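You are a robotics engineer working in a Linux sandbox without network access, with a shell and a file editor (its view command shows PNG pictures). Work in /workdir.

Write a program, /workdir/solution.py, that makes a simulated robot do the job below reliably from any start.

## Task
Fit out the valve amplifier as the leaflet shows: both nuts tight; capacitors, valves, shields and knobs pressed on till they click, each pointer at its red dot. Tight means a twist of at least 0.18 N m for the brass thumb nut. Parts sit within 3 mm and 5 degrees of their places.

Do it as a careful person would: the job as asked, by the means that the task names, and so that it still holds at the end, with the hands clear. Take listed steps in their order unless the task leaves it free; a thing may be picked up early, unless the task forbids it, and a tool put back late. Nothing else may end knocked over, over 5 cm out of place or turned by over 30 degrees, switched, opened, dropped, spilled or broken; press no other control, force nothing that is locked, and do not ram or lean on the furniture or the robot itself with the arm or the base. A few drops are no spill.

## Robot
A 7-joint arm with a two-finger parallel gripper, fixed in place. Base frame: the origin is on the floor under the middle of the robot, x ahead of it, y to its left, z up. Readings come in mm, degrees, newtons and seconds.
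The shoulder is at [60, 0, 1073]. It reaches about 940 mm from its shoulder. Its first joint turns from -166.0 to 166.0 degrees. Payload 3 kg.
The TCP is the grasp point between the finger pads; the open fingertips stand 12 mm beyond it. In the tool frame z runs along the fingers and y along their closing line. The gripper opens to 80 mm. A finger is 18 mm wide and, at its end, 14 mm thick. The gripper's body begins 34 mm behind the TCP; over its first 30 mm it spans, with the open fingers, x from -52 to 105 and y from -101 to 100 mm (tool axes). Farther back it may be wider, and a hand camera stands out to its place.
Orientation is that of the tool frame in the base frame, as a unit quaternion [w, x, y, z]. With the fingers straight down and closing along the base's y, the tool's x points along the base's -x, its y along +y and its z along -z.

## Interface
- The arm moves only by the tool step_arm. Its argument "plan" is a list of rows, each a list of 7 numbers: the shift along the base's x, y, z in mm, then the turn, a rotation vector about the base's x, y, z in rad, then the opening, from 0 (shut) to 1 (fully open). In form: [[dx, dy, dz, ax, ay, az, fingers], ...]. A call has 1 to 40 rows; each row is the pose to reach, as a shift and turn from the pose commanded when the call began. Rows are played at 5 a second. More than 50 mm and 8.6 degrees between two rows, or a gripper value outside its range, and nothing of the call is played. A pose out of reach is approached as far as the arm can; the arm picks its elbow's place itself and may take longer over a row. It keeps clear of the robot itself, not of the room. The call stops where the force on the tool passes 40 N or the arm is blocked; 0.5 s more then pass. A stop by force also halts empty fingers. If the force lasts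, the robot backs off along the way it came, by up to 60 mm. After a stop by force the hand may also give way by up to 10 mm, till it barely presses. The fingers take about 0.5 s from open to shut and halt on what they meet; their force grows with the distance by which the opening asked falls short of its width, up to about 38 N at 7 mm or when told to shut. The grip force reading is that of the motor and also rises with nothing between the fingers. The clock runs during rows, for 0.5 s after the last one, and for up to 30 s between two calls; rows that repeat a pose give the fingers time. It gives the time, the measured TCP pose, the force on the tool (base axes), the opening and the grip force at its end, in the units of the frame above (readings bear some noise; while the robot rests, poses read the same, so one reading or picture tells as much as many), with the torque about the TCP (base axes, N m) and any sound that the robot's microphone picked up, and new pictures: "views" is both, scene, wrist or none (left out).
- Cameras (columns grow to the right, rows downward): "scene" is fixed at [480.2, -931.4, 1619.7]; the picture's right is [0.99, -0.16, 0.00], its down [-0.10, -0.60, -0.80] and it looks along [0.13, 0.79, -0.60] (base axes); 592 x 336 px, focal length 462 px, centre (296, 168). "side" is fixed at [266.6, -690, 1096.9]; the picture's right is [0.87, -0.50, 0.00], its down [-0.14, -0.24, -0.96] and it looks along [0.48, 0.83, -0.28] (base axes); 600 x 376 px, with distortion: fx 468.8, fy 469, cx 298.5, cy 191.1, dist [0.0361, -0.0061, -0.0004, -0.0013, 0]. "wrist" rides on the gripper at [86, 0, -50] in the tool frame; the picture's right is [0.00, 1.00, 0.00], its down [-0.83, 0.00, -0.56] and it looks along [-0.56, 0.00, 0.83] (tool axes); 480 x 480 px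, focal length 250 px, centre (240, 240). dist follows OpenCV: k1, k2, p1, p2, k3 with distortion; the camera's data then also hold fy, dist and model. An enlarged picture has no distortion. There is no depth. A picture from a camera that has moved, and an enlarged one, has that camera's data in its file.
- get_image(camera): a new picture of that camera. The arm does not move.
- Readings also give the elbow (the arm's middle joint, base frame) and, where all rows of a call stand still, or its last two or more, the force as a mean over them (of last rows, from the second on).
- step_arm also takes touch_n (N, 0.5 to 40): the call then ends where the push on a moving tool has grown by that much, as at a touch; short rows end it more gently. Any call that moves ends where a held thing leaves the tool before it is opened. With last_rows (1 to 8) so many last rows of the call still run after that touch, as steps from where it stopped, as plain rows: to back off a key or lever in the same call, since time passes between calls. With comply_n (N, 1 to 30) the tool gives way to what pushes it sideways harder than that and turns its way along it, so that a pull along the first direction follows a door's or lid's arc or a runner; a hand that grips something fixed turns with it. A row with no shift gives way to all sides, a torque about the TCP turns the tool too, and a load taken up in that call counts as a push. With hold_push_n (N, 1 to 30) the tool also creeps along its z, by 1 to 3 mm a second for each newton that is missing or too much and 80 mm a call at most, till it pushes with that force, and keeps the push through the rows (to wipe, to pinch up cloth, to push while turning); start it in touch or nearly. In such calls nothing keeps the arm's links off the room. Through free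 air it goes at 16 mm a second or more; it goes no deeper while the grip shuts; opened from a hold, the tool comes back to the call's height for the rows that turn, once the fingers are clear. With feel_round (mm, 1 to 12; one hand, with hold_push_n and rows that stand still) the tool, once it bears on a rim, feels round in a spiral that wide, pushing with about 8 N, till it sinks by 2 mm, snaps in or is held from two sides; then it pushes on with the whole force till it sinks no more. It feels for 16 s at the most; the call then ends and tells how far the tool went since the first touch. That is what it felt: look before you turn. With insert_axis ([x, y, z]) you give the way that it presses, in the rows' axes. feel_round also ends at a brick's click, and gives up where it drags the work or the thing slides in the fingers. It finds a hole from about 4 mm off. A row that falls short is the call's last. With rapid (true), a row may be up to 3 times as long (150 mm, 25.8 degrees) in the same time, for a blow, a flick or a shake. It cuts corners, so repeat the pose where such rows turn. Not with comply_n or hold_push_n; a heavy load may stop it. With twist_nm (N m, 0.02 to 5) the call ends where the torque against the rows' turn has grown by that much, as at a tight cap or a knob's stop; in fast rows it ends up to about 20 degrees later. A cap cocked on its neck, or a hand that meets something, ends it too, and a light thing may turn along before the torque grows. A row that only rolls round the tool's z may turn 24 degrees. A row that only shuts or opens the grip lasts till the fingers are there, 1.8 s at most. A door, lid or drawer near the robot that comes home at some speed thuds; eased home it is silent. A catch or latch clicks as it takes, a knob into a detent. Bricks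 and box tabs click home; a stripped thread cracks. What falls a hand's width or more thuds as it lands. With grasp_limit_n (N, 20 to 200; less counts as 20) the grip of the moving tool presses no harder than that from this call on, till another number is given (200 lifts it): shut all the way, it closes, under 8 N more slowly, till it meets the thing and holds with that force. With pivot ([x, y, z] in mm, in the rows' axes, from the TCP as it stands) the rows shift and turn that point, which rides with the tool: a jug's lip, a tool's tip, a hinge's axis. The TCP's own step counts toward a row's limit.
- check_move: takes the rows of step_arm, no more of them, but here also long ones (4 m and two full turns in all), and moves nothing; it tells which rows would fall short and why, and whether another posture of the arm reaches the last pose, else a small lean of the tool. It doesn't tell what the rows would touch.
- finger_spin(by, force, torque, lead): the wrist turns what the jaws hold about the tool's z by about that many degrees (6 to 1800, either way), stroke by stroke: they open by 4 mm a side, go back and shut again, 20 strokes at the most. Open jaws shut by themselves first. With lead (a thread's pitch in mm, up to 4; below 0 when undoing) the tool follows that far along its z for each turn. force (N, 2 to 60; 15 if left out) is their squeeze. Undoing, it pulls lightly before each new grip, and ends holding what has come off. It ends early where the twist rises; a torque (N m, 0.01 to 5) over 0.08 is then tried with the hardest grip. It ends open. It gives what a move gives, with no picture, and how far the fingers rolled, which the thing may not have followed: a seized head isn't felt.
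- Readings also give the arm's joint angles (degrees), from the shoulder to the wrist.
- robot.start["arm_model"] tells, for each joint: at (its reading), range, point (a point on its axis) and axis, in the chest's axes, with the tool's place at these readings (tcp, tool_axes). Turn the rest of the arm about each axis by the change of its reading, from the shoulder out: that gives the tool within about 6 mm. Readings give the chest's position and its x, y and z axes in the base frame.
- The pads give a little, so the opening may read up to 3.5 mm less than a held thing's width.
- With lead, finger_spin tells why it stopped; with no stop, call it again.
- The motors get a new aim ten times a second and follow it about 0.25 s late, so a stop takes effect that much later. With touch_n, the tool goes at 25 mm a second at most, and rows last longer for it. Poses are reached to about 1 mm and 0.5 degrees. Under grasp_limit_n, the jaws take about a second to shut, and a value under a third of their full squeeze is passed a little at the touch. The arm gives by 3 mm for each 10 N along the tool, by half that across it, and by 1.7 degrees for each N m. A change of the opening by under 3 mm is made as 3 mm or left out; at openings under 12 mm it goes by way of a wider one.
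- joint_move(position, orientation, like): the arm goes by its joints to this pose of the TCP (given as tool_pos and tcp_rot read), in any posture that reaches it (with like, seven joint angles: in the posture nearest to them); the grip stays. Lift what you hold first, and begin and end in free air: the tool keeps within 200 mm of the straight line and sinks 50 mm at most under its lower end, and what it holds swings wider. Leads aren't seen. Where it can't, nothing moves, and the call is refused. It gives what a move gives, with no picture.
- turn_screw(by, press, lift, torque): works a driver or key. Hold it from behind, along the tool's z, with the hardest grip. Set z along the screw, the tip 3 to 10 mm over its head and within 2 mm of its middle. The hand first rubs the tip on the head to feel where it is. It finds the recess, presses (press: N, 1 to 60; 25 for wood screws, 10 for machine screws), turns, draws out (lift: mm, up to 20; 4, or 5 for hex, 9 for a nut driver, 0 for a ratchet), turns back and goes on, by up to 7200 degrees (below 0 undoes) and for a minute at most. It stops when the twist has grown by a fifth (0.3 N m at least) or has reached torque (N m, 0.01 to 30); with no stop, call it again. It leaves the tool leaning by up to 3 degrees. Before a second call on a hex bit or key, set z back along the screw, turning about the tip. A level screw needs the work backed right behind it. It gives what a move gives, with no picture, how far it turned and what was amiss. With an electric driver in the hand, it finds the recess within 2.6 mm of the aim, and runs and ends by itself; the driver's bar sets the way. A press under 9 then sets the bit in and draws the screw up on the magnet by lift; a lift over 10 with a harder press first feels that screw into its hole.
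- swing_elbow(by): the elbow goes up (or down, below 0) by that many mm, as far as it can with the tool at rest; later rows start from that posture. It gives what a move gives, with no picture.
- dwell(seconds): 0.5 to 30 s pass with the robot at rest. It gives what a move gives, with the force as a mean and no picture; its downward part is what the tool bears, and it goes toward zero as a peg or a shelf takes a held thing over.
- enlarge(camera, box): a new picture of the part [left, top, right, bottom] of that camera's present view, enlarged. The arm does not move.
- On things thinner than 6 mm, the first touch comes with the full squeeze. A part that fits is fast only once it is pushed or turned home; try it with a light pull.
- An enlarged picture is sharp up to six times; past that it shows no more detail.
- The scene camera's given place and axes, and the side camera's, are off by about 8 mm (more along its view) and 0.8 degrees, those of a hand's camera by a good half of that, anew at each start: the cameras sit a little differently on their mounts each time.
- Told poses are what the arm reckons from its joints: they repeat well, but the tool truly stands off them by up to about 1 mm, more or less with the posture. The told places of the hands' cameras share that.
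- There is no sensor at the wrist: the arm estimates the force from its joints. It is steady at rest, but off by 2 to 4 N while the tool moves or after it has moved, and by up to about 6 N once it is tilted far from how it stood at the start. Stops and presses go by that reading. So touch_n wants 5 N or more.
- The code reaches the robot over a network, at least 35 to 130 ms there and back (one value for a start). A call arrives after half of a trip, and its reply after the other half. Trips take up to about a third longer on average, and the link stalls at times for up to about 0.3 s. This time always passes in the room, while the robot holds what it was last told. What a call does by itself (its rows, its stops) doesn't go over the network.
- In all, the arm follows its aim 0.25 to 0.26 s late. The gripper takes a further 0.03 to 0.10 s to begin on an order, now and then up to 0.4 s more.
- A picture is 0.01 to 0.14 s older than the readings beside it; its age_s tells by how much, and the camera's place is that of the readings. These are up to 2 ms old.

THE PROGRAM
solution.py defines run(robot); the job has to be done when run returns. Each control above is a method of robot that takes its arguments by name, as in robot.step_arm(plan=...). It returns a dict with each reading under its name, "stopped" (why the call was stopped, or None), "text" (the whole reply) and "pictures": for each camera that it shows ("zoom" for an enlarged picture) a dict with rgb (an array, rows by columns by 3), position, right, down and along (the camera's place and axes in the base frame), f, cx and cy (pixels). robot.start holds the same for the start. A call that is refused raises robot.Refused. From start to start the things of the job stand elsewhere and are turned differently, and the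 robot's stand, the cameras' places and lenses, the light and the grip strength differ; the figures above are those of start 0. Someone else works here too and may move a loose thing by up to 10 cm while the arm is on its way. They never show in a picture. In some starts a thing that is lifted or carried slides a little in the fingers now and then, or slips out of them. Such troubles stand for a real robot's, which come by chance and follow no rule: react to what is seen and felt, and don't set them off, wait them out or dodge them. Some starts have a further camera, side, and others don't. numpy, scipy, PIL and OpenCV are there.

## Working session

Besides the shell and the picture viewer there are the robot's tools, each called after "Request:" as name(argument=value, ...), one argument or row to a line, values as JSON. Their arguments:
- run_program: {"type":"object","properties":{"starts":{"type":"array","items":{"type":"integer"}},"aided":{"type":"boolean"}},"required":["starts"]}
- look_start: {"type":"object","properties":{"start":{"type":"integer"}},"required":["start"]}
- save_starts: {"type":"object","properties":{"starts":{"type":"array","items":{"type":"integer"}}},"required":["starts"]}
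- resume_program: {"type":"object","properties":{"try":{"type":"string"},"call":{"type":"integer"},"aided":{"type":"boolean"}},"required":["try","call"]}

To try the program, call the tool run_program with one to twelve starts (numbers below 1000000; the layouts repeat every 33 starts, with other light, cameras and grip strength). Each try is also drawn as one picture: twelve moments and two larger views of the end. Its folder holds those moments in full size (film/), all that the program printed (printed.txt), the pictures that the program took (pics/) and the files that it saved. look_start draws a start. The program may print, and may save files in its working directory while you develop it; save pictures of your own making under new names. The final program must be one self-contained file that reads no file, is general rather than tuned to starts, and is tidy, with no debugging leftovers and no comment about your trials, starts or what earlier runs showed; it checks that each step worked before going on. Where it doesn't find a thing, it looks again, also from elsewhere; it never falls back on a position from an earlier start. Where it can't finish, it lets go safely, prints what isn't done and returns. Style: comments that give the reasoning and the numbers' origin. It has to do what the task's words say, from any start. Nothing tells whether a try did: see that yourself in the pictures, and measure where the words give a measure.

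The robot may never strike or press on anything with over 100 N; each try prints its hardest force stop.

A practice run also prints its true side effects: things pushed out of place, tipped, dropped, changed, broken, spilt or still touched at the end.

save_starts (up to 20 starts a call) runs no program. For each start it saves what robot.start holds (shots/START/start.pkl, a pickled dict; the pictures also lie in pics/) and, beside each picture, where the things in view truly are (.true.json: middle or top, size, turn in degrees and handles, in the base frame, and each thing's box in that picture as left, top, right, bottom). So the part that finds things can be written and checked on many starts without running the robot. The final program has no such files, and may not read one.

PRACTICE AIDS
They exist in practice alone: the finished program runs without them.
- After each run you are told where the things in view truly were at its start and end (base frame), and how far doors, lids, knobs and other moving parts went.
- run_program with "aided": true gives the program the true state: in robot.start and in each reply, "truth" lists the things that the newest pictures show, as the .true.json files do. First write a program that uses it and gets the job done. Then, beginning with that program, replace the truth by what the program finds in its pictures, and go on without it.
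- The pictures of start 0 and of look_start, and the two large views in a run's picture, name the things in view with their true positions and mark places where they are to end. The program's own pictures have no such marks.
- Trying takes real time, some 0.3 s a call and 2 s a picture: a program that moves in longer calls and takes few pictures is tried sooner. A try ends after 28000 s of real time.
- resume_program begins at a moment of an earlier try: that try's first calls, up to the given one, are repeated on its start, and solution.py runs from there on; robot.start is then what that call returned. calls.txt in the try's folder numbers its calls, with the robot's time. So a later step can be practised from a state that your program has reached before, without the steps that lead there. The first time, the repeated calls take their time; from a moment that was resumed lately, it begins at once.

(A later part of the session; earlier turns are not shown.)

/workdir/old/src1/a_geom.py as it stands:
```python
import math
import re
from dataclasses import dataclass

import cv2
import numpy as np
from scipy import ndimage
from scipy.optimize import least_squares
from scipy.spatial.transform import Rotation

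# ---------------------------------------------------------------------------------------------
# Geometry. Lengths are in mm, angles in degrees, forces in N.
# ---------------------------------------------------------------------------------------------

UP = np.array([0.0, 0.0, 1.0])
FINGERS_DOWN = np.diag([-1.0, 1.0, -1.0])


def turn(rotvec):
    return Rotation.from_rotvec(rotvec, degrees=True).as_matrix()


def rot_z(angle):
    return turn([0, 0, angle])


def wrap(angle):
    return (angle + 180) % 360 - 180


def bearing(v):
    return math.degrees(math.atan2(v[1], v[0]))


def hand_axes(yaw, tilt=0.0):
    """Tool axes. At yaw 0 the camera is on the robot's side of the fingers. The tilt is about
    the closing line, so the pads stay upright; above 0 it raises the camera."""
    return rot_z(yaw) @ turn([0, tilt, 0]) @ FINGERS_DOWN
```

View /workdir/tmp/m.png

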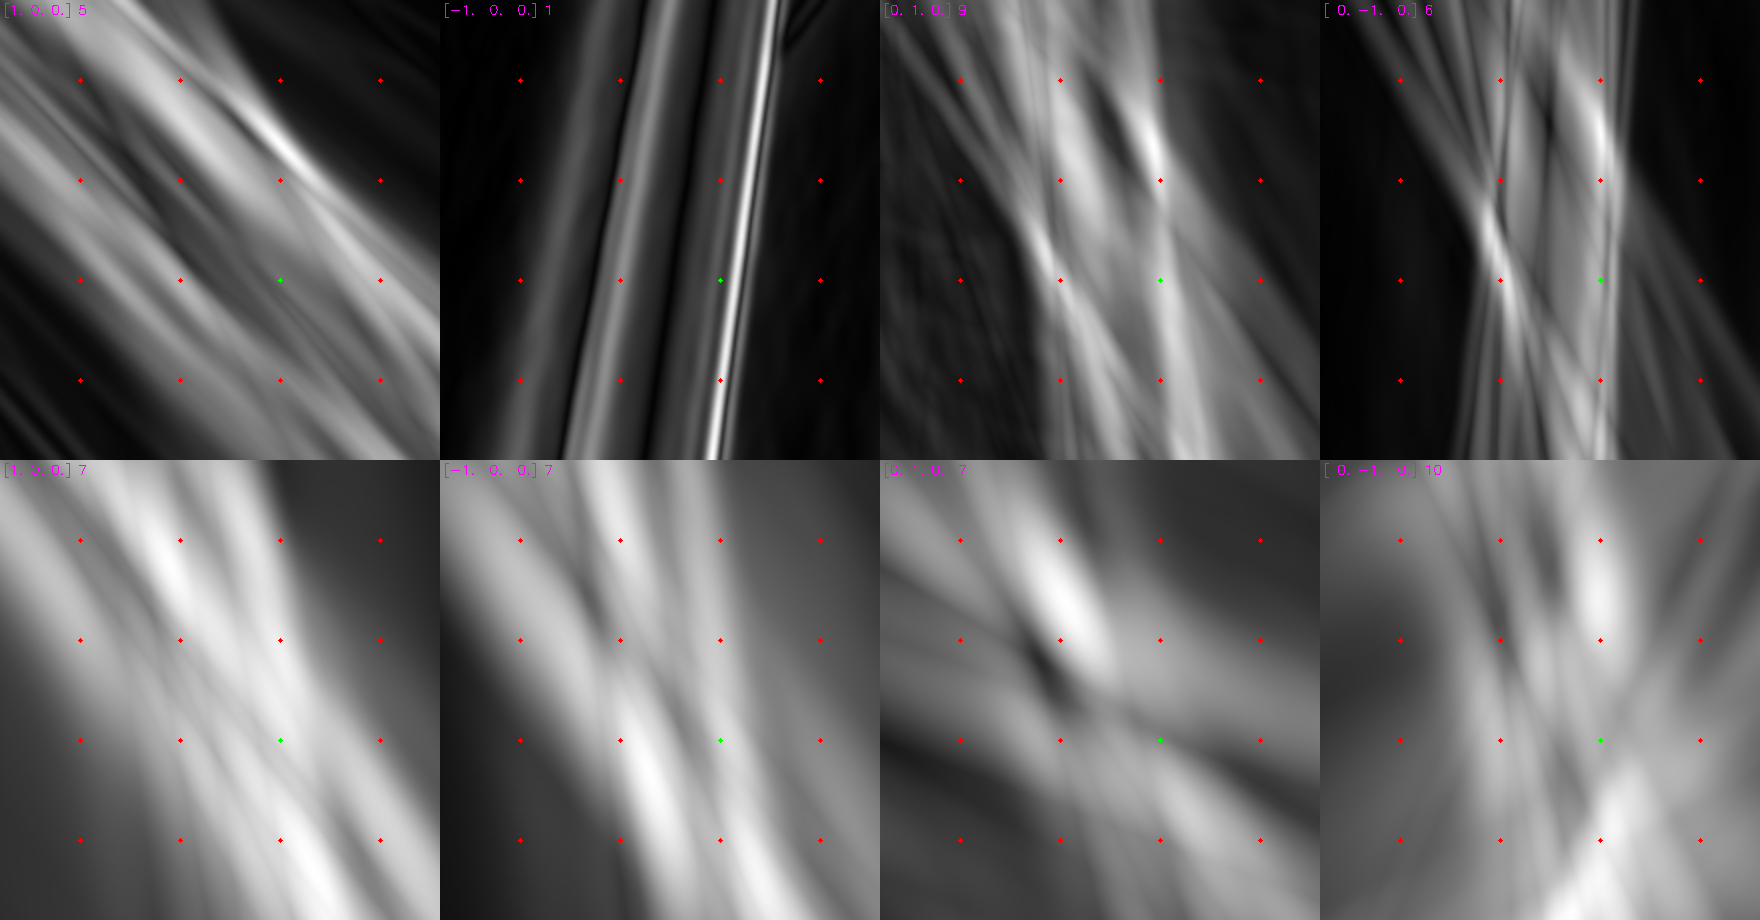

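```bash
cd /workdir; ls; wc -l src/*; cat build.sh; cat src/a_geom.py src/b_model.py
```

```text
__pycache__
build.sh
debug.py
dev.py
ed.py
kv.py
lib0.py
mont.py
old
pics
pr.sh
runs
shots
solution.py
src
start0
sumlog.py
t1.py
t10.py
t11.py
t12.py
t13.py
t14.py
t15.py
t16.py
t2.py
t3.py
t4.py
t5.py
t6.py
t7.py
t8.py
t9.py
tmp
vis0.py
   80 src/a_geom.py
  245 src/b_model.py
  221 src/c_see.py
  234 src/d_find.py
   47 src/e_hand.py
  101 src/f_arm.py
  555 src/g_job.py
 1483 total
cd /workdir; cat src/*.py debug.py $1 > solution.py; python3 -m py_compile solution.py
"""Fits out the valve amplifier in the leaflet's order.

All seeing is done with the hand camera: its mount is calibrated on the chassis, and every part is
found by laying its drawn outline onto the edges in the pictures. Each part is then taken, carried
over its fitting, looked at in the fingers, put on, and looked at again in its seat. A part that has
slipped, been moved or fallen over is sought anew and, if need be, stood up before it is fitted.

Lengths are in mm, angles in degrees, forces in N.
"""
import itertools
import math
import re
from dataclasses import dataclass, field

import cv2
import numpy as np
from scipy import ndimage
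from scipy.optimize import least_squares
from scipy.spatial.transform import Rotation

# ---------------------------------------------------------------------------------------------
# Geometry
# ---------------------------------------------------------------------------------------------

UP = np.array([0.0, 0.0, 1.0])
FLAT = np.array([1.0, 1.0, 0.0])
FINGERS_DOWN = np.diag([-1.0, 1.0, -1.0])


def turn(rotvec):
    return Rotation.from_rotvec(rotvec, degrees=True).as_matrix()


def rot_z(angle):
    c, s = math.cos(math.radians(angle)), math.sin(math.radians(angle))
    return np.array([[c, -s, 0], [s, c, 0], [0, 0, 1]])


def wrap(angle):
    return (angle + 180) % 360 - 180


def bearing(v):
    return math.degrees(math.atan2(v[1], v[0]))


def apart(a, b):
    """The distance between places, seen from above."""
    return np.linalg.norm((a - b)[..., :2], axis=-1)


def direction(heading, lean):
    """The direction that leans so far from the upright, toward that heading."""
    return rot_z(heading) @ turn([0, lean, 0]) @ UP


def axes_along(axis):
    """Axes whose z is this direction."""
    return rot_z(bearing(axis)) @ turn([0, math.degrees(math.atan2(math.hypot(*axis[:2]), axis[2])), 0])


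def hand_axes(yaw, tilt=0.0):
    """Tool axes. At yaw 0 the camera is on the robot's side of the fingers. The tilt is about
    the closing line, so the pads stay upright; above 0 it raises the camera."""
    return rot_z(yaw) @ turn([0, tilt, 0]) @ FINGERS_DOWN


def grid(middle, half, step):
    """A level square of places round the middle, as rows by columns by 3."""
    span = np.arange(-(half // step), half // step + 1) * step
    x, y = np.meshgrid(span, span, indexing="ij")
    return middle + np.dstack([x, y, 0 * x])


def crosses_box(eye, rays, low, high):
    """Which of the rays pass through the box between the eye and their ends."""
    with np.errstate(divide="ignore", invalid="ignore"):
        a, b = (low - eye) / rays, (high - eye) / rays
    enter, leave = np.minimum(a, b).max(-1), np.maximum(a, b).min(-1)
    return (enter < leave) & (enter < 1)


# ---------------------------------------------------------------------------------------------
# The things, as measured in enlarged pictures. A shape is a turned profile, see outline(); an
# edge sign of 1 says brighter outside, -1 brighter inside, 0 either.
# ---------------------------------------------------------------------------------------------

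# The chassis' frame: origin in the middle of the deck, x from the knobs to the transformers.
DECK_HALF = (100, 160)
CHEEK = 12
DECK_HEIGHT = 52
BOLTS = [(60, -115), (60, 115)]
CLIPS = [(62, -30), (62, 30)]
BLACK_SOCKETS = [(-4, -75), (-4, 0)]
BROWN_SOCKET = [(-4, 75)]
SMALL_SOCKETS = [(-66, 19), (-66, 72), (-66, 125)]
SHAFTS = [(-66, -131), (-66, -83), (-66, -35)]
RED_DOTS = [(x + 18.4, y) for x, y in SHAFTS]
DECK_MARKS = [
    (BOLTS, [(29.6, 0.25, 1, None)]),
    (BLACK_SOCKETS + BROWN_SOCKET, [(16.5, 0, 1, 1), (16.5, 10, 1, None), (9.7, 10, 1, None)]),
    (SMALL_SOCKETS, [(11.1, 0, 0, 0), (11.1, 8, 0, None), (6.2, 8, 1, None)]),
    (RED_DOTS, [(2.1, 0.3, 1, None)]),
]
# What stands proud of the deck: places, radius, height.
FITTINGS = [(BOLTS, 3, 57), (CLIPS, 15, 12), (BLACK_SOCKETS + BROWN_SOCKET, 16.5, 10),
            (SMALL_SOCKETS, 11, 8), (SHAFTS, 3, 17)]

# The two wooden trays; a tray's frame has its origin in the middle of its floor.
TRAY_HALF = (145, 115)
TRAY_FLOOR = 5
RIM_WIDTH = 6
RIM_HEIGHT = 7
# The rings in which the valves stand in their tray.
RINGS = [([(34, y) for y in (-72, 0, 72)], 14.3, 5), ([(-34, y) for y in (-72, 0, 72)], 10.9, 5)]

# A colour is measured against the deck's: least and most brightness, log red/green, log blue/green.
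WOOD = (0.45, 1.0, 0.13, -0.23)
STEEL = (0.5, 1.5, -0.01, 0.08)
DOME = (0.45, 0.8, -0.01, 0.03)
ANODE = (0.3, 0.6, -0.03, 0.08)
HOLE = (0.0, 0.3, None, None)
BRASS = (0.28, 1.0, 0.24, -0.77)
RED = (0.25, 0.7, 0.9, 0.0)
ORANGE = (0.2, 0.45, 0.55, -0.6)
BLUE = (0.25, 0.65, -0.45, 0.58)
BLACK = (0.1, 0.38, 0.02, 0.06)
BROWN = (0.2, 0.5, 0.43, -0.39)
LAMINATE = (0.15, 0.75, 0.01, 0.07)


@dataclass(eq=False)
class Kind:
    """A sort of part. seat and entry are the heights of its foot over the deck when it is home and
    when it first meets its fitting, grip is the TCP's height over its foot when it is fitted, and
    waists are heights at which it can be gripped when it lies. A tint is a ring on the part
    (radius, height, on its flank?) with the colour there; there are those that show when the part
    stands, when it lies and, unless it cannot or is alike both ways, when it stands on its head."""
    name: str
    places: list
    seat: float
    entry: float
    grip: float
    waists: tuple
    shape: list
    standing: list
    lying: list
    headlong: list = None
    inside: tuple = ()

    def __post_init__(self):
        self.height = self.shape[-1][1]
        self.radius = max(row[0] for row in self.shape)
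        self.surface = shape_surface(self.shape)

    def drawing(self, eye, spacing=1.5):
        return joined(outline(shape, eye, spacing) for shape in (self.shape, *self.inside))

    def tints(self, axis):
        return self.lying if abs(axis[2]) < 0.7 else self.standing if axis[2] > 0 else self.headlong or self.standing


def shape_surface(shape):
    """Points all over a turned shape, some 3 mm apart."""
    profile = [(0, shape[0][1]), *[row[:2] for row in shape], (0, shape[-1][1])]
    rings = []
    for (r0, z0), (r1, z1) in zip(profile, profile[1:]):
        for t in np.arange(0, 1, 3 / max(3, math.hypot(r1 - r0, z1 - z0))):
            r, z = r0 + t * (r1 - r0), z0 + t * (z1 - z0)
            a = np.linspace(0, 2 * np.pi, max(4, int(2 * r)), endpoint=False)
            rings.append(np.c_[r * np.cos(a), r * np.sin(a), z + 0 * a])
    return np.concatenate(rings)


TRANSFORMER = Kind(
    "transformer", BOLTS, 0, 57, 28, (18, 26),
    [(4.05, 0, 0, None), (28.9, 0, 1, 1), (29.15, 11.9, -1, 0), (29.2, 24.2, 1, 1), (29, 36.1, 0, None),
     (4.05, 36.1, 1, None)],
    [(29, 18, True, ORANGE), (12, 36, False, LAMINATE), (24, 36, False, LAMINATE)],
    [(29, 6, True, LAMINATE), (29, 18, True, ORANGE), (29, 30, True, LAMINATE)])
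DISC = Kind(
    "clamp disc", BOLTS, 36, 57, 13.5, (4,),
    [(3.55, 0, 0, None), (19.9, 0, 0, 0), (19.95, 8, 0, None), (3.55, 8, 1, None)],
    [(9, 8, False, STEEL), (16, 8, False, STEEL), (0, 8, False, HOLE)],
    [(20, 4, True, STEEL)])
NUT = Kind(
    "thumb nut", BOLTS, 44, 57, 15, (10,),
    [(3.3, 0, 0, None), (7.5, 0, 0, 0), (7.5, 5.1, 0, None), (13.8, 5.1, 0, 0), (14, 14.3, None, None),
     (13.55, 15, 0, None), (3.3, 15, 1, None)],
    [(9, 15, False, BRASS), (0, 15, False, HOLE)],
    [(14, 10, True, BRASS)],
    [(11, 5, False, BRASS), (0, 0, False, HOLE)])
CAPACITOR = Kind(
    "capacitor", CLIPS, 0.5, 12, 46, (40, 30, 20, 10),
    [(11.5, 0, None, None), (12.3, 0.9, 1, 1), (12.45, 39.55, -1, None), (12.45, 42.75, 1, 1),
     (12.45, 48.75, 0, None), (11.2, 50, None, None), (9.45, 50, -1, None)],
    [(12.4, 24, True, (0.2, 0.55, -0.12, 0.4)), (5, 50, False, STEEL)],
    [(12.4, z, True, BLUE) for z in (6, 20, 34)],
    [(5, 0, False, BLUE)])
POWER_VALVE = Kind(
    "power valve", BLACK_SOCKETS, 1.5, 10, 62, (62, 50, 20),
    [(9.6, 0, None, 0), (9.6, 8.8, None, None), (15.1, 8.8, 1, 1), (15.2, 29.5, -1, None),
     (14.5, 30, None, 0), (14.5, 70.1, None, 0), (8.6, 78.6, None, 0), (1.8, 82.7, None, None)],
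    [(15.4, 15, True, (0.1, 0.38, 0.12, -0.15)), (7, 79, False, DOME)],
    [(15.2, 13, True, BLACK), (15.2, 25, True, BLACK), (6, 44, True, ANODE), (6, 60, True, ANODE)])
RECTIFIER = Kind(
    "rectifier", BROWN_SOCKET, 1.5, 10, 61, (58, 20),
    [(9.6, 0, None, 0), (9.6, 8.5, None, None), (14.95, 8.5, 1, 1), (15.1, 28.6, -1, None),
     (13.9, 32.1, None, 0), (17.8, 53.4, None, 0), (13.5, 80.5, None, 0), (7.85, 89, None, 0),
     (2.1, 93.1, None, None)],
    [(15.4, 18, True, BROWN), (7, 89, False, DOME)],
    [(15, 13, True, BROWN), (15, 25, True, BROWN), (6, 46, True, ANODE), (6, 66, True, ANODE)])
SMALL_VALVE = Kind(
    "small valve", SMALL_SOCKETS, 1.5, 8, 40, (38, 28, 18),
    [(6, 0, None, 0), (6, 8.06, None, None), (10.26, 8.06, 0, 0), (10.3, 44.3, None, 0), (6.1, 52.7, None, 0),
     (1.5, 57, None, None)],
    [(9.5, 3.5, True, (0.1, 0.55, None, None)), (5, 53, False, DOME)],
    [(5, z, True, ANODE) for z in (18, 28, 38)],
    inside=([(6.3, 16, None, 0), (6.3, 41, None, None)],))
SHIELD = Kind(
    "shield", SMALL_SOCKETS, 0, 58.5, 55, (52, 40, 25),
    [(11.6, 0, 0, None), (12.9, 0, 0, 0), (12.9, 10.5, 0, 0), (12.9, 62, 0, None), (6.9, 62, 1, None)],
    [(10, 62, False, STEEL), (3, 62, False, HOLE)],
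    [(12.9, z, True, STEEL) for z in (6, 22, 40, 56)],
    [(3, 0, False, (0.0, 0.6, None, None))])
KNOB = Kind(
    "knob", SHAFTS, 3.5, 17, 20, (12,),
    [(3.2, 0, 0, None), (11.9, 0, 1, 1), (11.9, 13.1, 1, None), (11.9, 14.3, -1, 1), (11.95, 18.5, 0, None),
     (10.5, 20, 0, None)],
    [(7.5, 20, False, RED)],
    [(11.9, 4, True, RED), (11.9, 10, True, RED), (11.9, 17, True, RED)],
    [(7.5, 0, False, RED), (0, 0, False, (0.0, 0.3, None, None))])
# In the leaflet's order.
KINDS = [TRANSFORMER, DISC, NUT, CAPACITOR, POWER_VALVE, RECTIFIER, SMALL_VALVE, SHIELD, KNOB]


@dataclass(eq=False)
class Part:
    kind: Kind
    foot: np.ndarray
    axis: np.ndarray = field(default_factory=UP.copy)

    def at(self, height):
        return self.foot + height * self.axis

    @property
    def middle(self):
        return self.at(self.kind.height / 2)

    @property
    def lean(self):
        return math.degrees(math.acos(np.clip(self.axis[2], -1, 1)))

    def reversed(self):
        return Part(self.kind, self.at(self.kind.height), -self.axis)

    def surface(self):
        return self.kind.surface @ axes_along(self.axis).T + self.foot

    def contains(self, points, margin=0.0):
        along = (points - self.middle) @ self.axis
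        across = np.linalg.norm(points - self.middle - along[..., None] * self.axis, axis=-1)
        return (abs(along) < self.kind.height / 2 + margin) & (across < self.kind.radius + margin)

    def hides(self, eye, points):
        axes = axes_along(self.axis)
        rays, eye = (points - eye) @ axes, (eye - self.foot) @ axes
        with np.errstate(divide="ignore", invalid="ignore"):
            a, b = -eye[2] / rays[..., 2], (self.kind.height - eye[2]) / rays[..., 2]
            first, last = np.minimum(a, b), np.minimum(np.maximum(a, b), 1)
            nearest = np.clip(-(rays[..., :2] @ eye[:2]) / (rays[..., :2] ** 2).sum(-1), first, last)
        return (first < last) & (apart(rays * nearest[..., None], -eye) < self.kind.radius + 1)


class Slab:
    """The chassis or a tray: its pose (x, y and z of the middle of the face on which things stand,
    and its yaw), that face's half sizes, and points all over what else is in the hand's way."""

    def __init__(self, pose, half, depth, points):
        self.pose, self.half, self.depth, self.points = np.array(pose, float), np.array(half), depth, points

    def at(self, place, z=0.0):
        return self.pose[:3] + rot_z(self.pose[3]) @ [*place, z]

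    def local(self, points):
        return (points - self.pose[:3]) @ rot_z(self.pose[3])

    def covers(self, points, margin=0.0):
        return (abs(self.local(points)[..., :2]) < self.half + margin).all(-1)

    def surface(self):
        return self.points @ rot_z(self.pose[3]).T + self.pose[:3]

    def hides(self, eye, points):
        eye = self.local(eye)
        return crosses_box(eye, self.local(points) - eye, np.r_[-self.half, -self.depth], np.r_[self.half, -2])


def frame(half, z, spacing=3.0):
    """Points round a level rectangle, with their tangents."""
    corners = np.array([(half[0] * sx, half[1] * sy, z) for sx, sy in ((1, -1), (1, 1), (-1, 1), (-1, -1))])
    points, tangents = [], []
    for a, b in zip(corners, np.roll(corners, -1, 0)):
        length = np.linalg.norm(b - a)
        points.append(np.linspace(a, b, int(length / spacing), endpoint=False))
        tangents.append(np.tile((b - a) / length, (len(points[-1]), 1)))
    return np.concatenate(points), np.concatenate(tangents)


def posts_surface(posts):
    return [shape_surface([(radius, 0), (radius, height)]) + [*place, 0]
            for places, radius, height in posts for place in places]


def make_chassis(pose):
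    """The cheeks at the deck's two ends stand 3 mm proud of it."""
    half = (DECK_HALF[0], DECK_HALF[1] + CHEEK)
    walls = [frame(half, z, 5)[0] for z in range(0, -DECK_HEIGHT, -6)]
    cheeks = [frame((half[0], CHEEK / 2), 3)[0] + [0, side * (half[1] - CHEEK / 2), 0] for side in (-1, 1)]
    return Slab(pose, half, DECK_HEIGHT, np.concatenate(walls + cheeks + posts_surface(FITTINGS)))


def make_tray(pose, rings=()):
    rim = [frame(np.subtract(TRAY_HALF, inward), z)[0] for inward in (0, RIM_WIDTH) for z in (2, RIM_HEIGHT)]
    return Slab(pose, TRAY_HALF, TRAY_FLOOR, np.concatenate(rim + posts_surface(rings)))
```

```bash
cd /workdir; cat src/c_see.py src/d_find.py
```

```text
# ---------------------------------------------------------------------------------------------
# Seeing: the drawn outlines of a thing are laid onto the edges in the hand camera's pictures.
# ---------------------------------------------------------------------------------------------

# The hand camera's mount as the data sheet gives it (columns: right, down, along).
MOUNT_AT = np.array([86.0, 0.0, -50.0])
MOUNT_AXES = np.array([[0, 1, 0], [-0.8273, 0, -0.5617], [-0.5617, 0, 0.8273]]).T
# The middle of the picture's part that the fingers leave free, as a direction in tool axes.
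GAZE = np.array([-0.319, 0.0, 0.948])


class View:
    """One picture of the hand camera, with the camera's true place."""

    def __init__(self, picture, mount_error, gap):
        self.rgb = np.asarray(picture["rgb"], np.float32)
        self.f = picture["f"]
        # The told centre counts from the first pixel's corner, arrays from its middle.
        self.centre = np.array([picture["cx"], picture["cy"]]) - 0.5
        told = np.array([picture["right"], picture["down"], picture["along"]], float).T
        self.told_axes = Rotation.from_matrix(told).as_matrix()
        self.told_eye = np.array(picture["position"], float)
        self.tool_axes = self.told_axes @ MOUNT_AXES.T
        self.tcp = self.told_eye - self.tool_axes @ MOUNT_AT
        self.gap = gap
        self.maps = {}
        self.correct(mount_error)

    def derived(self, key, make):
        """A picture made from this one, made only once."""
        if key not in self.maps:
            self.maps[key] = make()
        return self.maps[key]

    def correct(self, error):
        """The mount's error is a shift and a turn in the camera's own axes."""
        self.eye = self.told_eye + self.told_axes @ error[:3]
        self.axes = self.told_axes @ turn(error[3:6])

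    def project(self, points):
        d = (points - self.eye) @ self.axes
        return self.centre + self.f * d[..., :2] / np.maximum(d[..., 2:], 1.0)

    def ground(self, z):
        """Where the camera's gaze meets that height."""
        ray = self.tool_axes @ GAZE
        return self.eye + ray * (z - self.eye[2]) / ray[2]

    def sample(self, uv, image=None):
        flat = uv.reshape(-1, 2).astype(np.float32)
        # OpenCV takes maps of under 32767 a side, so the list is folded into rows.
        folded = np.resize(flat, (len(flat) // 1024 + 1, 1024, 2))
        out = cv2.remap(self.rgb if image is None else image, folded, None, cv2.INTER_LINEAR,
                        borderMode=cv2.BORDER_REPLICATE).reshape(folded.size // 2, -1)
        return out[:len(flat)].reshape(uv.shape[:-1] + out.shape[1:])

    def shows(self, points, others=()):
        """Which points are in the picture, hidden neither by the hand nor by the other things."""
        uv = self.project(points)
        ok = ((uv > 3) & (uv < np.array(self.rgb.shape[1::-1]) - 4)).all(-1)
        rays = (points - self.eye) @ self.tool_axes
        eye = (self.eye - self.tcp) @ self.tool_axes
        # The hand's body ends 20 mm to the camera's side of the TCP and 30 mm behind it.
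        ok &= eye[2] + rays[..., 2] * (eye[0] - 20) / np.maximum(-rays[..., 0], 1e-6) > -30
        for side in (-1, 1):
            inner = side * (self.gap / 2 - 1.5)
            for depth, z0, z1 in ((17, -8, 13.5), (27, -40, -2)):
                y0, y1 = sorted((inner, inner + side * depth))
                ok &= ~crosses_box(eye, rays, np.array([-10.5, y0, z0]), np.array([10.5, y1, z1]))
        for other in others:
            ok[ok] = ~other.hides(self.eye, points[ok])
        return ok

    def normals(self, points, tangents):
        uv = self.project(points)
        along = self.project(points + 0.1 * tangents) - uv
        along /= np.linalg.norm(along, axis=-1, keepdims=True) + 1e-9
        return uv, np.stack([-along[..., 1], along[..., 0]], -1)

    def edges(self, uv, normals, signs, window):
        """The clearest edge within so many pixels across each outline point: its offset, and
        its strength in grey levels a pixel. A sign says which side has to be the brighter."""
        steps = np.arange(-window - 2, window + 2.01, 0.5)
        line = uv[:, None] + normals[:, None] * steps[:, None]
        beside = normals[:, None, ::-1] * [1, -1]
        strip = sum(self.sample(line + k * beside) for k in (-1, 0, 1)) / 3
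        slope = 2 * ndimage.gaussian_filter1d(strip, 1.4, axis=1, order=1, mode="nearest")
        strength = np.linalg.norm(slope, axis=2) / math.sqrt(3)
        peak = (strength >= np.roll(strength, 1, 1)) & (strength > np.roll(strength, -1, 1))
        peak &= (slope.sum(2) * signs[:, None] >= 0) & (abs(steps) <= window)
        # Of edges that are both clear, the nearer one is the likelier.
        merit = peak * np.sqrt(strength) * np.exp(-(steps / window) ** 2)
        k = np.clip(merit.argmax(1), 1, len(steps) - 2)
        before, at, after = (strength[np.arange(len(k)), k + d] for d in (-1, 0, 1))
        offset = steps[k] + 0.25 * (after - before) / np.maximum(2 * at - before - after, 1e-6)
        return offset, at * peak.any(1)


def outline(shape, eye, spacing):
    """Points, tangents and edge signs of a turned shape as seen from the eye (shape's frame).
    The shape is its profile out over the foot, up, and in over the top: rows of radius, height,
    sign of the rim there and sign of the flank after it (None: nothing to be seen there)."""
    rho, facing = math.hypot(eye[0], eye[1]) + 1e-6, math.atan2(eye[1], eye[0])
    profile = [(0, shape[0][1]), *[row[:2] for row in shape], (0, shape[-1][1])]
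    limits = []
    for (r0, z0), (r1, z1) in zip(profile, profile[1:]):
        # A flank faces the eye where the cosine of the angle round from it exceeds this.
        if z1 == z0:
            limits.append(-2.0 if (r0 - r1) * (eye[2] - z0) > 0 else 2.0)
        else:
            limits.append((r0 + (r1 - r0) * (eye[2] - z0) / (z1 - z0)) / rho)
    points, tangents, signs = [], [], []
    for i, (r, z, rim, flank) in enumerate(shape):
        if rim is not None:
            a = np.linspace(-np.pi, np.pi, max(8, int(2 * np.pi * r / spacing)), endpoint=False)
            a = a[np.cos(a) > min(limits[i:i + 2])] + facing
            points.append(np.c_[r * np.cos(a), r * np.sin(a), z + 0 * a])
            tangents.append(np.c_[-np.sin(a), np.cos(a), 0 * a])
            # The signs of the end faces' rims hold for a look from above only.
            signs.append(rim * (eye[2] > shape[-1][1] or 2 < z < shape[-1][1] - 2) + 0 * a)
        if flank is not None and abs(limits[i + 1]) < 0.95:
            r1, z1 = shape[i + 1][:2]
            n = max(1, int((z1 - z) / spacing))
            for side in (-1, 1):
                a = facing + side * math.acos(limits[i + 1])
                foot = np.array([r * math.cos(a), r * math.sin(a), z])
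                rise = np.array([r1 * math.cos(a), r1 * math.sin(a), z1]) - foot
                points.append(foot + np.outer((np.arange(n) + 0.5) / n, rise))
                tangents.append(np.tile(side * rise / np.linalg.norm(rise), (n, 1)))
                signs.append(np.full(n, float(flank)))
    points, tangents, signs = np.concatenate(points), np.concatenate(tangents), np.concatenate(signs)
    # A wider piece of the shape may hide a narrower one.
    to_eye = (eye - points) / np.linalg.norm(eye - points, axis=1, keepdims=True)
    way = points[:, None] + to_eye[:, None] * np.array([2, 4, 7, 11, 16])[:, None]
    radii, heights = np.transpose(profile)
    seen = (np.hypot(way[..., 0], way[..., 1]) > np.interp(way[..., 2], heights, radii) - 0.7).all(1)
    return points[seen], tangents[seen], signs[seen]


def joined(outlines):
    return tuple(np.concatenate(column) for column in zip(*outlines))


def edge_match(views, drawing, axes, origins, blur, others=()):
    """How well the drawing lies on edges, give or take the blur, with its origin at each of these
    places; they have to lie close together. It gives align() a start where a guess is too rough."""
    middle = origins.mean(0)
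    total, count = np.zeros(len(origins)), 1e-6
    for view in views:
        points, tangents, signs = drawing((view.eye - middle) @ axes)
        points, tangents = points @ axes.T, tangents @ axes.T
        keep = view.shows(points + middle, others)
        if keep.any():
            _, normals = view.normals(points[keep] + middle, tangents[keep])
            width = round(max(0.7, blur * view.f / np.linalg.norm(view.eye - middle)), 1)
            soft = view.derived(width, lambda: cv2.GaussianBlur(view.rgb, (0, 0), width))
            uv = view.project(origins[:, None] + points[keep])
            slope = view.sample(uv + width * normals, soft) - view.sample(uv - width * normals, soft)
            # An edge differs from a slow change of shade in being steeper than what lies beside it.
            wide = view.sample(uv + 3 * width * normals, soft) - view.sample(uv - 3 * width * normals, soft)
            step = np.maximum(np.linalg.norm(slope, axis=2) - np.linalg.norm(wide - slope, axis=2) / 2, 0)
            total += (step / (step + 8) * (slope.sum(2) * signs[keep] >= 0)).sum(1)
            count += keep.sum()
    return total / count


def align(views, drawing, pose, x, windows, others=(), spread=None, error_of=None):
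    """Adjust x till the drawing lies on the pictures' edges. drawing(eye) gives an outline,
    pose(x) its axes and origin, and error_of(x), if given, the camera's mount error. The edges
    are sought within ever smaller windows (mm). spread says how far each x may be expected to
    move. Returns x and the share of the visible outline that met an edge."""
    x = first = np.array(x, float)
    spread = np.full(len(x), 100.0) if spread is None else np.array(spread, float)

    def misfit(x):
        axes, origin = pose(x)
        parts = []
        for view, points, found, normals in matches:
            if error_of:
                view.correct(error_of(x))
            parts.append(((view.project(points @ axes.T + origin) - found) * normals).sum(1))
        return np.concatenate(parts)

    for window in windows:
        axes, origin = pose(x)
        matches, weights, sizes, expected = [], [], [], 0
        for view in views:
            points, tangents, signs = drawing((view.eye - origin) @ axes)
            keep = view.shows(points @ axes.T + origin, others)
            if not keep.any():
                continue
            points = points[keep]
            uv, normals = view.normals(points @ axes.T + origin, tangents[keep] @ axes.T)
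            pixel = np.median((points @ axes.T + origin - view.eye) @ view.axes[:, 2]) / view.f
            offset, strength = view.edges(uv, normals, signs[keep], max(1.5, round(2 * window / pixel) / 2))
            # Grain alone makes slopes of 1 to 2 grey levels a pixel.
            ok = strength > 2.0
            matches.append((view, points[ok], (uv + offset[:, None] * normals)[ok], normals[ok]))
            weights.append(np.minimum(strength[ok] / 10, 1))
            sizes.append(np.full(ok.sum(), pixel))
            expected += len(points)
        if sum(map(len, weights)) < 12:
            return x, 0.0
        weights, sizes = np.concatenate(weights), np.concatenate(sizes)
        scale = np.maximum(0.4, window / sizes / 4)
        for _ in range(3):
            # Gauss-Newton, with stray edges weighed down (Cauchy).
            r = misfit(x)
            slopes = np.array([(misfit(x + d) - r) / 0.01 for d in 0.01 * np.eye(len(x))])
            w = weights / (1 + (r / scale) ** 2)
            x = x - np.linalg.solve((slopes * w) @ slopes.T + np.diag(spread ** -2),
                                    (slopes * w) @ r + (x - first) / spread ** 2)
        r = misfit(x)
    return x, float((abs(r) < np.maximum(1.0, 0.4 / sizes)).sum() / expected)


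def level_pose(x):
    """Axes and origin of a thing that stands level: x, y, z and yaw."""
    return rot_z(x[3]), np.asarray(x[:3], float)


# ---------------------------------------------------------------------------------------------
# Finding the chassis and the trays
# ---------------------------------------------------------------------------------------------

def deck_drawing(eye):
    pieces = []
    for places, shape in DECK_MARKS:
        for x, y in places:
            points, tangents, signs = outline(shape, eye - [x, y, 0], 2.0)
            pieces.append((points + [x, y, 0], tangents, signs))
    return joined(pieces)


def tray_drawing(_eye):
    points, tangents = zip(*(frame(np.subtract(TRAY_HALF, inward), RIM_HEIGHT) for inward in (0, RIM_WIDTH)))
    return np.concatenate(points), np.concatenate(tangents), np.zeros(sum(map(len, points)))


def fine_detail(image):
    """Takes out grain and the slow changes of the light."""
    return cv2.GaussianBlur(image, (0, 0), 1.0) - cv2.GaussianBlur(image, (0, 0), 8.0)


def deck_sketch(x, y):
    """The deck is light, with dark pads, sockets and cheeks."""
    sketch = np.full(x.shape, 0.55)
    sketch[(abs(x) < DECK_HALF[0]) & (abs(y) < DECK_HALF[1] + CHEEK)] = 0.2
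    sketch[(abs(x) < DECK_HALF[0]) & (abs(y) < DECK_HALF[1])] = 1.0
    for places, radius in ((BOLTS, 29), (BLACK_SOCKETS + BROWN_SOCKET, 17), (SMALL_SOCKETS, 6)):
        for px, py in places:
            sketch[np.hypot(x - px, y - py) < radius] = 0.1
    return sketch


def tray_sketch(x, y):
    return (abs(x) < TRAY_HALF[0]) & (abs(y) < TRAY_HALF[1])


def match_sketch(sketch, places, flat):
    """Poses at which the sketch best fits a picture that was laid flat over a grid of places
    3 mm apart: (match, pose) for each yaw."""
    found, square = [], grid(np.zeros(3), 186, 3)
    for yaw in range(-40, 41, 4):
        x, y, _ = np.moveaxis(square @ rot_z(yaw), 2, 0)
        matches = cv2.matchTemplate(fine_detail(flat), fine_detail(sketch(x, y).astype(np.float32)),
                                    cv2.TM_CCOEFF_NORMED)
        _, match, _, (j, i) = cv2.minMaxLoc(matches)
        found.append((match, [*places[i + len(square) // 2, j + len(square) // 2], yaw]))
    return found


def find_deck(view, heights, others=()):
    """The chassis' pose from one picture, and the share of its marks that are seen there."""
    found = []
    for z in heights:
        places = grid(np.r_[view.ground(np.mean(heights))[:2], z], 480, 3)
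        found += match_sketch(deck_sketch, places, view.sample(view.project(places)).mean(2))
    fits = [align([view], deck_drawing, level_pose, pose, (7, 4, 2, 1), others)
            for _, pose in sorted(found, reverse=True)[:3]]
    return max(fits, key=lambda fit: fit[1])


def find_tray(views, white, middle, others):
    """The pose of a tray within 200 mm of the middle, and the share of its rim that is seen there."""
    places = grid(middle, 390, 3)
    wood = sum(view.sample(view.project(places), tint_map(view, white, WOOD))[..., 0] * view.shows(places)
               for view in views)
    _, pose = max(match_sketch(tray_sketch, places, wood))
    return align(views, tray_drawing, level_pose, pose, (8, 4, 2, 1), others, [9, 9, 0.1, 3])


def solve_mount(views, poses):
    """The camera's mount error and the chassis' pose that agree with all views, from the poses
    that the single views gave. Also returns the share of the marks that then meet an edge."""
    marks = np.array([(x, y, 0) for x, y in BOLTS + SHAFTS + SMALL_SOCKETS])
    seen = [view.project(marks @ rot_z(pose[3]).T + pose[:3]) for view, pose in zip(views, poses)]
    # The data sheet's figures for the mount: some mm, most along the view, and half a degree.
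    spread = np.array([50, 50, 50, 10, 4, 4, 6, 0.6, 0.6, 0.6])
    first = np.r_[np.median(poses, axis=0), np.zeros(6)]

    def misfit(x):
        for view in views:
            view.correct(x[4:])
        points = marks @ rot_z(x[3]).T + x[:3]
        return np.r_[np.ravel([v.project(points) - uv for v, uv in zip(views, seen)]), (x - first) / spread]

    x = least_squares(misfit, first).x
    x, share = align(views, deck_drawing, level_pose, x, (4, 2, 1, 1), spread=spread,
                     error_of=lambda x: x[4:])
    return x[4:], x[:4], share


def deck_colour(views, chassis):
    """The colour of the bare deck: the white that all other colours are measured against."""
    bare = np.array([chassis.at((x, y)) for x in (-35, 25) for y in range(-140, 141, 10)])
    return np.median(np.concatenate([v.sample(v.project(bare[v.shows(bare)])) for v in views]), axis=0)


# ---------------------------------------------------------------------------------------------
# Finding parts: colour gives the candidates, the outline their pose, and both together a score.
# ---------------------------------------------------------------------------------------------

def best_first(scored):
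    return sorted(scored, key=lambda one: -one[0])


def tint_map(view, white, colour):
    """How well each pixel fits a colour, from 0 to 1."""
    def make():
        rgb = view.rgb / white + 0.03
        least, most, red, blue = colour
        light = rgb.mean(2)
        miss = ((light - np.clip(light, least, most)) / 0.12) ** 2
        if red is not None:
            # Strong colours change more with the light than greys do.
            tolerance = 0.09 + 0.25 * math.hypot(red, blue)
            miss += ((np.log(rgb[..., 0] / rgb[..., 1]) - red) ** 2
                     + (np.log(rgb[..., 2] / rgb[..., 1]) - blue) ** 2) / tolerance ** 2
        return np.exp(-miss / 2).astype(np.float32)

    return view.derived(colour, make)


def tint_match(views, white, kind, feet, axis, others):
    """How well the colours fit a part with that axis and its foot at each of these places."""
    total, count = np.zeros(len(feet)), np.zeros(len(feet))
    axes, tints = axes_along(axis), kind.tints(axis)
    uppermost = feet + kind.height * axis * (0.5 if tints is kind.lying else axis[2] > 0)
    for view in views:
        seen = view.shows(uppermost, others) & view.shows(feet + kind.height / 4 * axis)
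        to_eye = (view.eye - feet[seen]) @ axes
        facing = np.arctan2(to_eye[:, 1], to_eye[:, 0])[:, None]
        match = np.ones(seen.sum())
        for r, z, on_flank, colour in tints:
            a = facing + (np.array([-0.7, 0, 0.7]) if on_flank else np.arange(6 if r else 1) * np.pi / 3)
            points = feet[seen, None] + np.dstack([r * np.cos(a), r * np.sin(a), z + 0 * a]) @ axes.T
            fit = view.sample(view.project(points), tint_map(view, white, colour)).mean((1, 2))
            if on_flank:
                # From under 15 degrees off its axis a flank hardly shows.
                fit[np.hypot(to_eye[:, 0], to_eye[:, 1]) < 0.27 * abs(to_eye[:, 2])] = 0.6
            match *= fit
        total[seen] += match ** (1 / len(tints))
        count[seen] += 1
    # What only one of several pictures shows is less sure.
    return total / np.maximum(count, min(len(views), 1.3))


def fit_part(views, white, part, others, windows, spread):
    """Aligns a part whose pose is known give or take the spread (across, in height, in lean).
    Returns it, the share of its outline that is seen, and the fit of its colours."""
    kind, axes = part.kind, axes_along(part.axis)

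    def pose(x):
        turned = axes @ turn([*x[3:], 0])
        return turned, part.middle + x[:3] - kind.height / 2 * turned[:, 2]

    x, share = align(views, kind.drawing, pose, np.zeros(5), windows, others, np.repeat(spread, (2, 1, 2)))
    turned, foot = pose(x)
    tint = tint_match(views, white, kind, foot[None], turned[:, 2], others)[0]
    return Part(kind, foot, turned[:, 2]), share, tint


def nudge(views, part, half, others):
    """The part moved, on its level and within half, to where its outline lies on the most edges."""
    feet = grid(part.foot, half, half / 7).reshape(-1, 3)
    match = edge_match(views, part.kind.drawing, axes_along(part.axis), feet, half / 14, others)
    return Part(part.kind, feet[(match - 1e-6 * apart(feet, part.foot)).argmax()], part.axis)


def standing_candidates(views, white, kind, axis, ground, weight, others):
    """Where parts of this kind may stand, on their feet or heads, on a grid of places 2.5 mm apart."""
    feet = ground.reshape(-1, 3) + kind.height * (axis[2] < 0) * UP
    match = tint_match(views, white, kind, feet, axis, others).reshape(weight.shape) * weight
    match = ndimage.gaussian_filter(match, 0.8)
    peaks = np.flatnonzero((match == ndimage.maximum_filter(match, 7)) & (match > 0.3))
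    # A part gives a lone peak, whereas a rim or a cable gives a ridge.
    around = ndimage.maximum_filter(match, footprint=abs(np.hypot(*np.mgrid[-6:7, -6:7]) - 5.5) < 0.6)
    peaks = peaks[np.argsort((0.7 * around - match).ravel()[peaks])][:16]
    return [nudge(views, Part(kind, feet[k], axis), 10, others) for k in peaks]


def lying_candidates(views, white, kind, ground, weight, others):
    """Where parts of this kind may lie, on the same grid and at every tenth degree of heading."""
    middles = ground[weight > 0] + kind.radius * UP
    # An outline changes little within a patch 100 mm wide.
    patches = np.unique(middles // [100, 100, 20], axis=0, return_inverse=True)[1].ravel()
    found = []
    for heading in range(0, 360, 10):
        axis = direction(heading, 90)
        feet = middles - kind.height / 2 * axis
        match = tint_match(views, white, kind, feet, axis, [])
        for patch in np.unique(patches[match > 0.25]):
            ks = np.flatnonzero((patches == patch) & (match > 0.25))
            edges = edge_match(views, lambda eye: kind.drawing(eye, 6), axes_along(axis), feet[ks], 1.5, others)
            merit = edges * np.sqrt(match[ks])
            found += [(merit[k], Part(kind, feet[ks[k]], axis)) for k in np.argsort(-merit)[:3]]
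    best = []
    for _, part in best_first(found):
        if len(best) < 12 and all(apart(part.middle, p.middle) > 10 or part.axis @ p.axis < 0.9 for p in best):
            best.append(part)
    return best


def poses_near(views, white, part, others, shift, swing, steps):
    """The part at leans of up to so many steps of swing from its own, each at its best place within
    twice as many steps of shift, as (merit, part), the best first."""
    kind, found = part.kind, []
    middles = np.concatenate([grid(part.middle + k * shift * UP, 2 * steps * shift, shift).reshape(-1, 3)
                              for k in range(-2, 3)])
    for a, b in itertools.product(range(-steps, steps + 1), repeat=2):
        axis = axes_along(part.axis) @ turn([a * swing, b * swing, 0]) @ UP
        feet = middles - kind.height / 2 * axis
        merit = np.sqrt(tint_match(views, white, kind, feet, axis, [])) * edge_match(
            views, lambda eye: kind.drawing(eye, 2 + shift), axes_along(axis), feet, shift / 2, others)
        found.append((merit.max(), Part(kind, feet[merit.argmax()], axis)))
    return best_first(found)


def refine(views, white, part, others):
    """The score and pose of a part from close views, where a guess at it may be 12 mm and 30 degrees
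    off and the wrong way round. Edges of glass and bright steel are faint and easily mistaken,
    so the alignment is begun from the best few of many poses."""
    fits = []
    for way in (part, part.reversed()):
        guesses = poses_near(views, white, way, others, 2.2, 10, 3)
        for kept, shift, swing in ((12, 1.4, 4), (6, 1.0, 3), (4, 0.6, 2), (3, 0.4, 1)):
            guesses = best_first(poses_near(views, white, guess, others, shift, swing, 1)[0]
                                 for _, guess in guesses[:kept])
        for _, guess in guesses:
            fitted, share, tint = fit_part(views, white, guess, others, (1, 0.6, 0.5), (2, 2, 4))
            fits.append((share * tint, fitted))
    return best_first(fits)[0]
```

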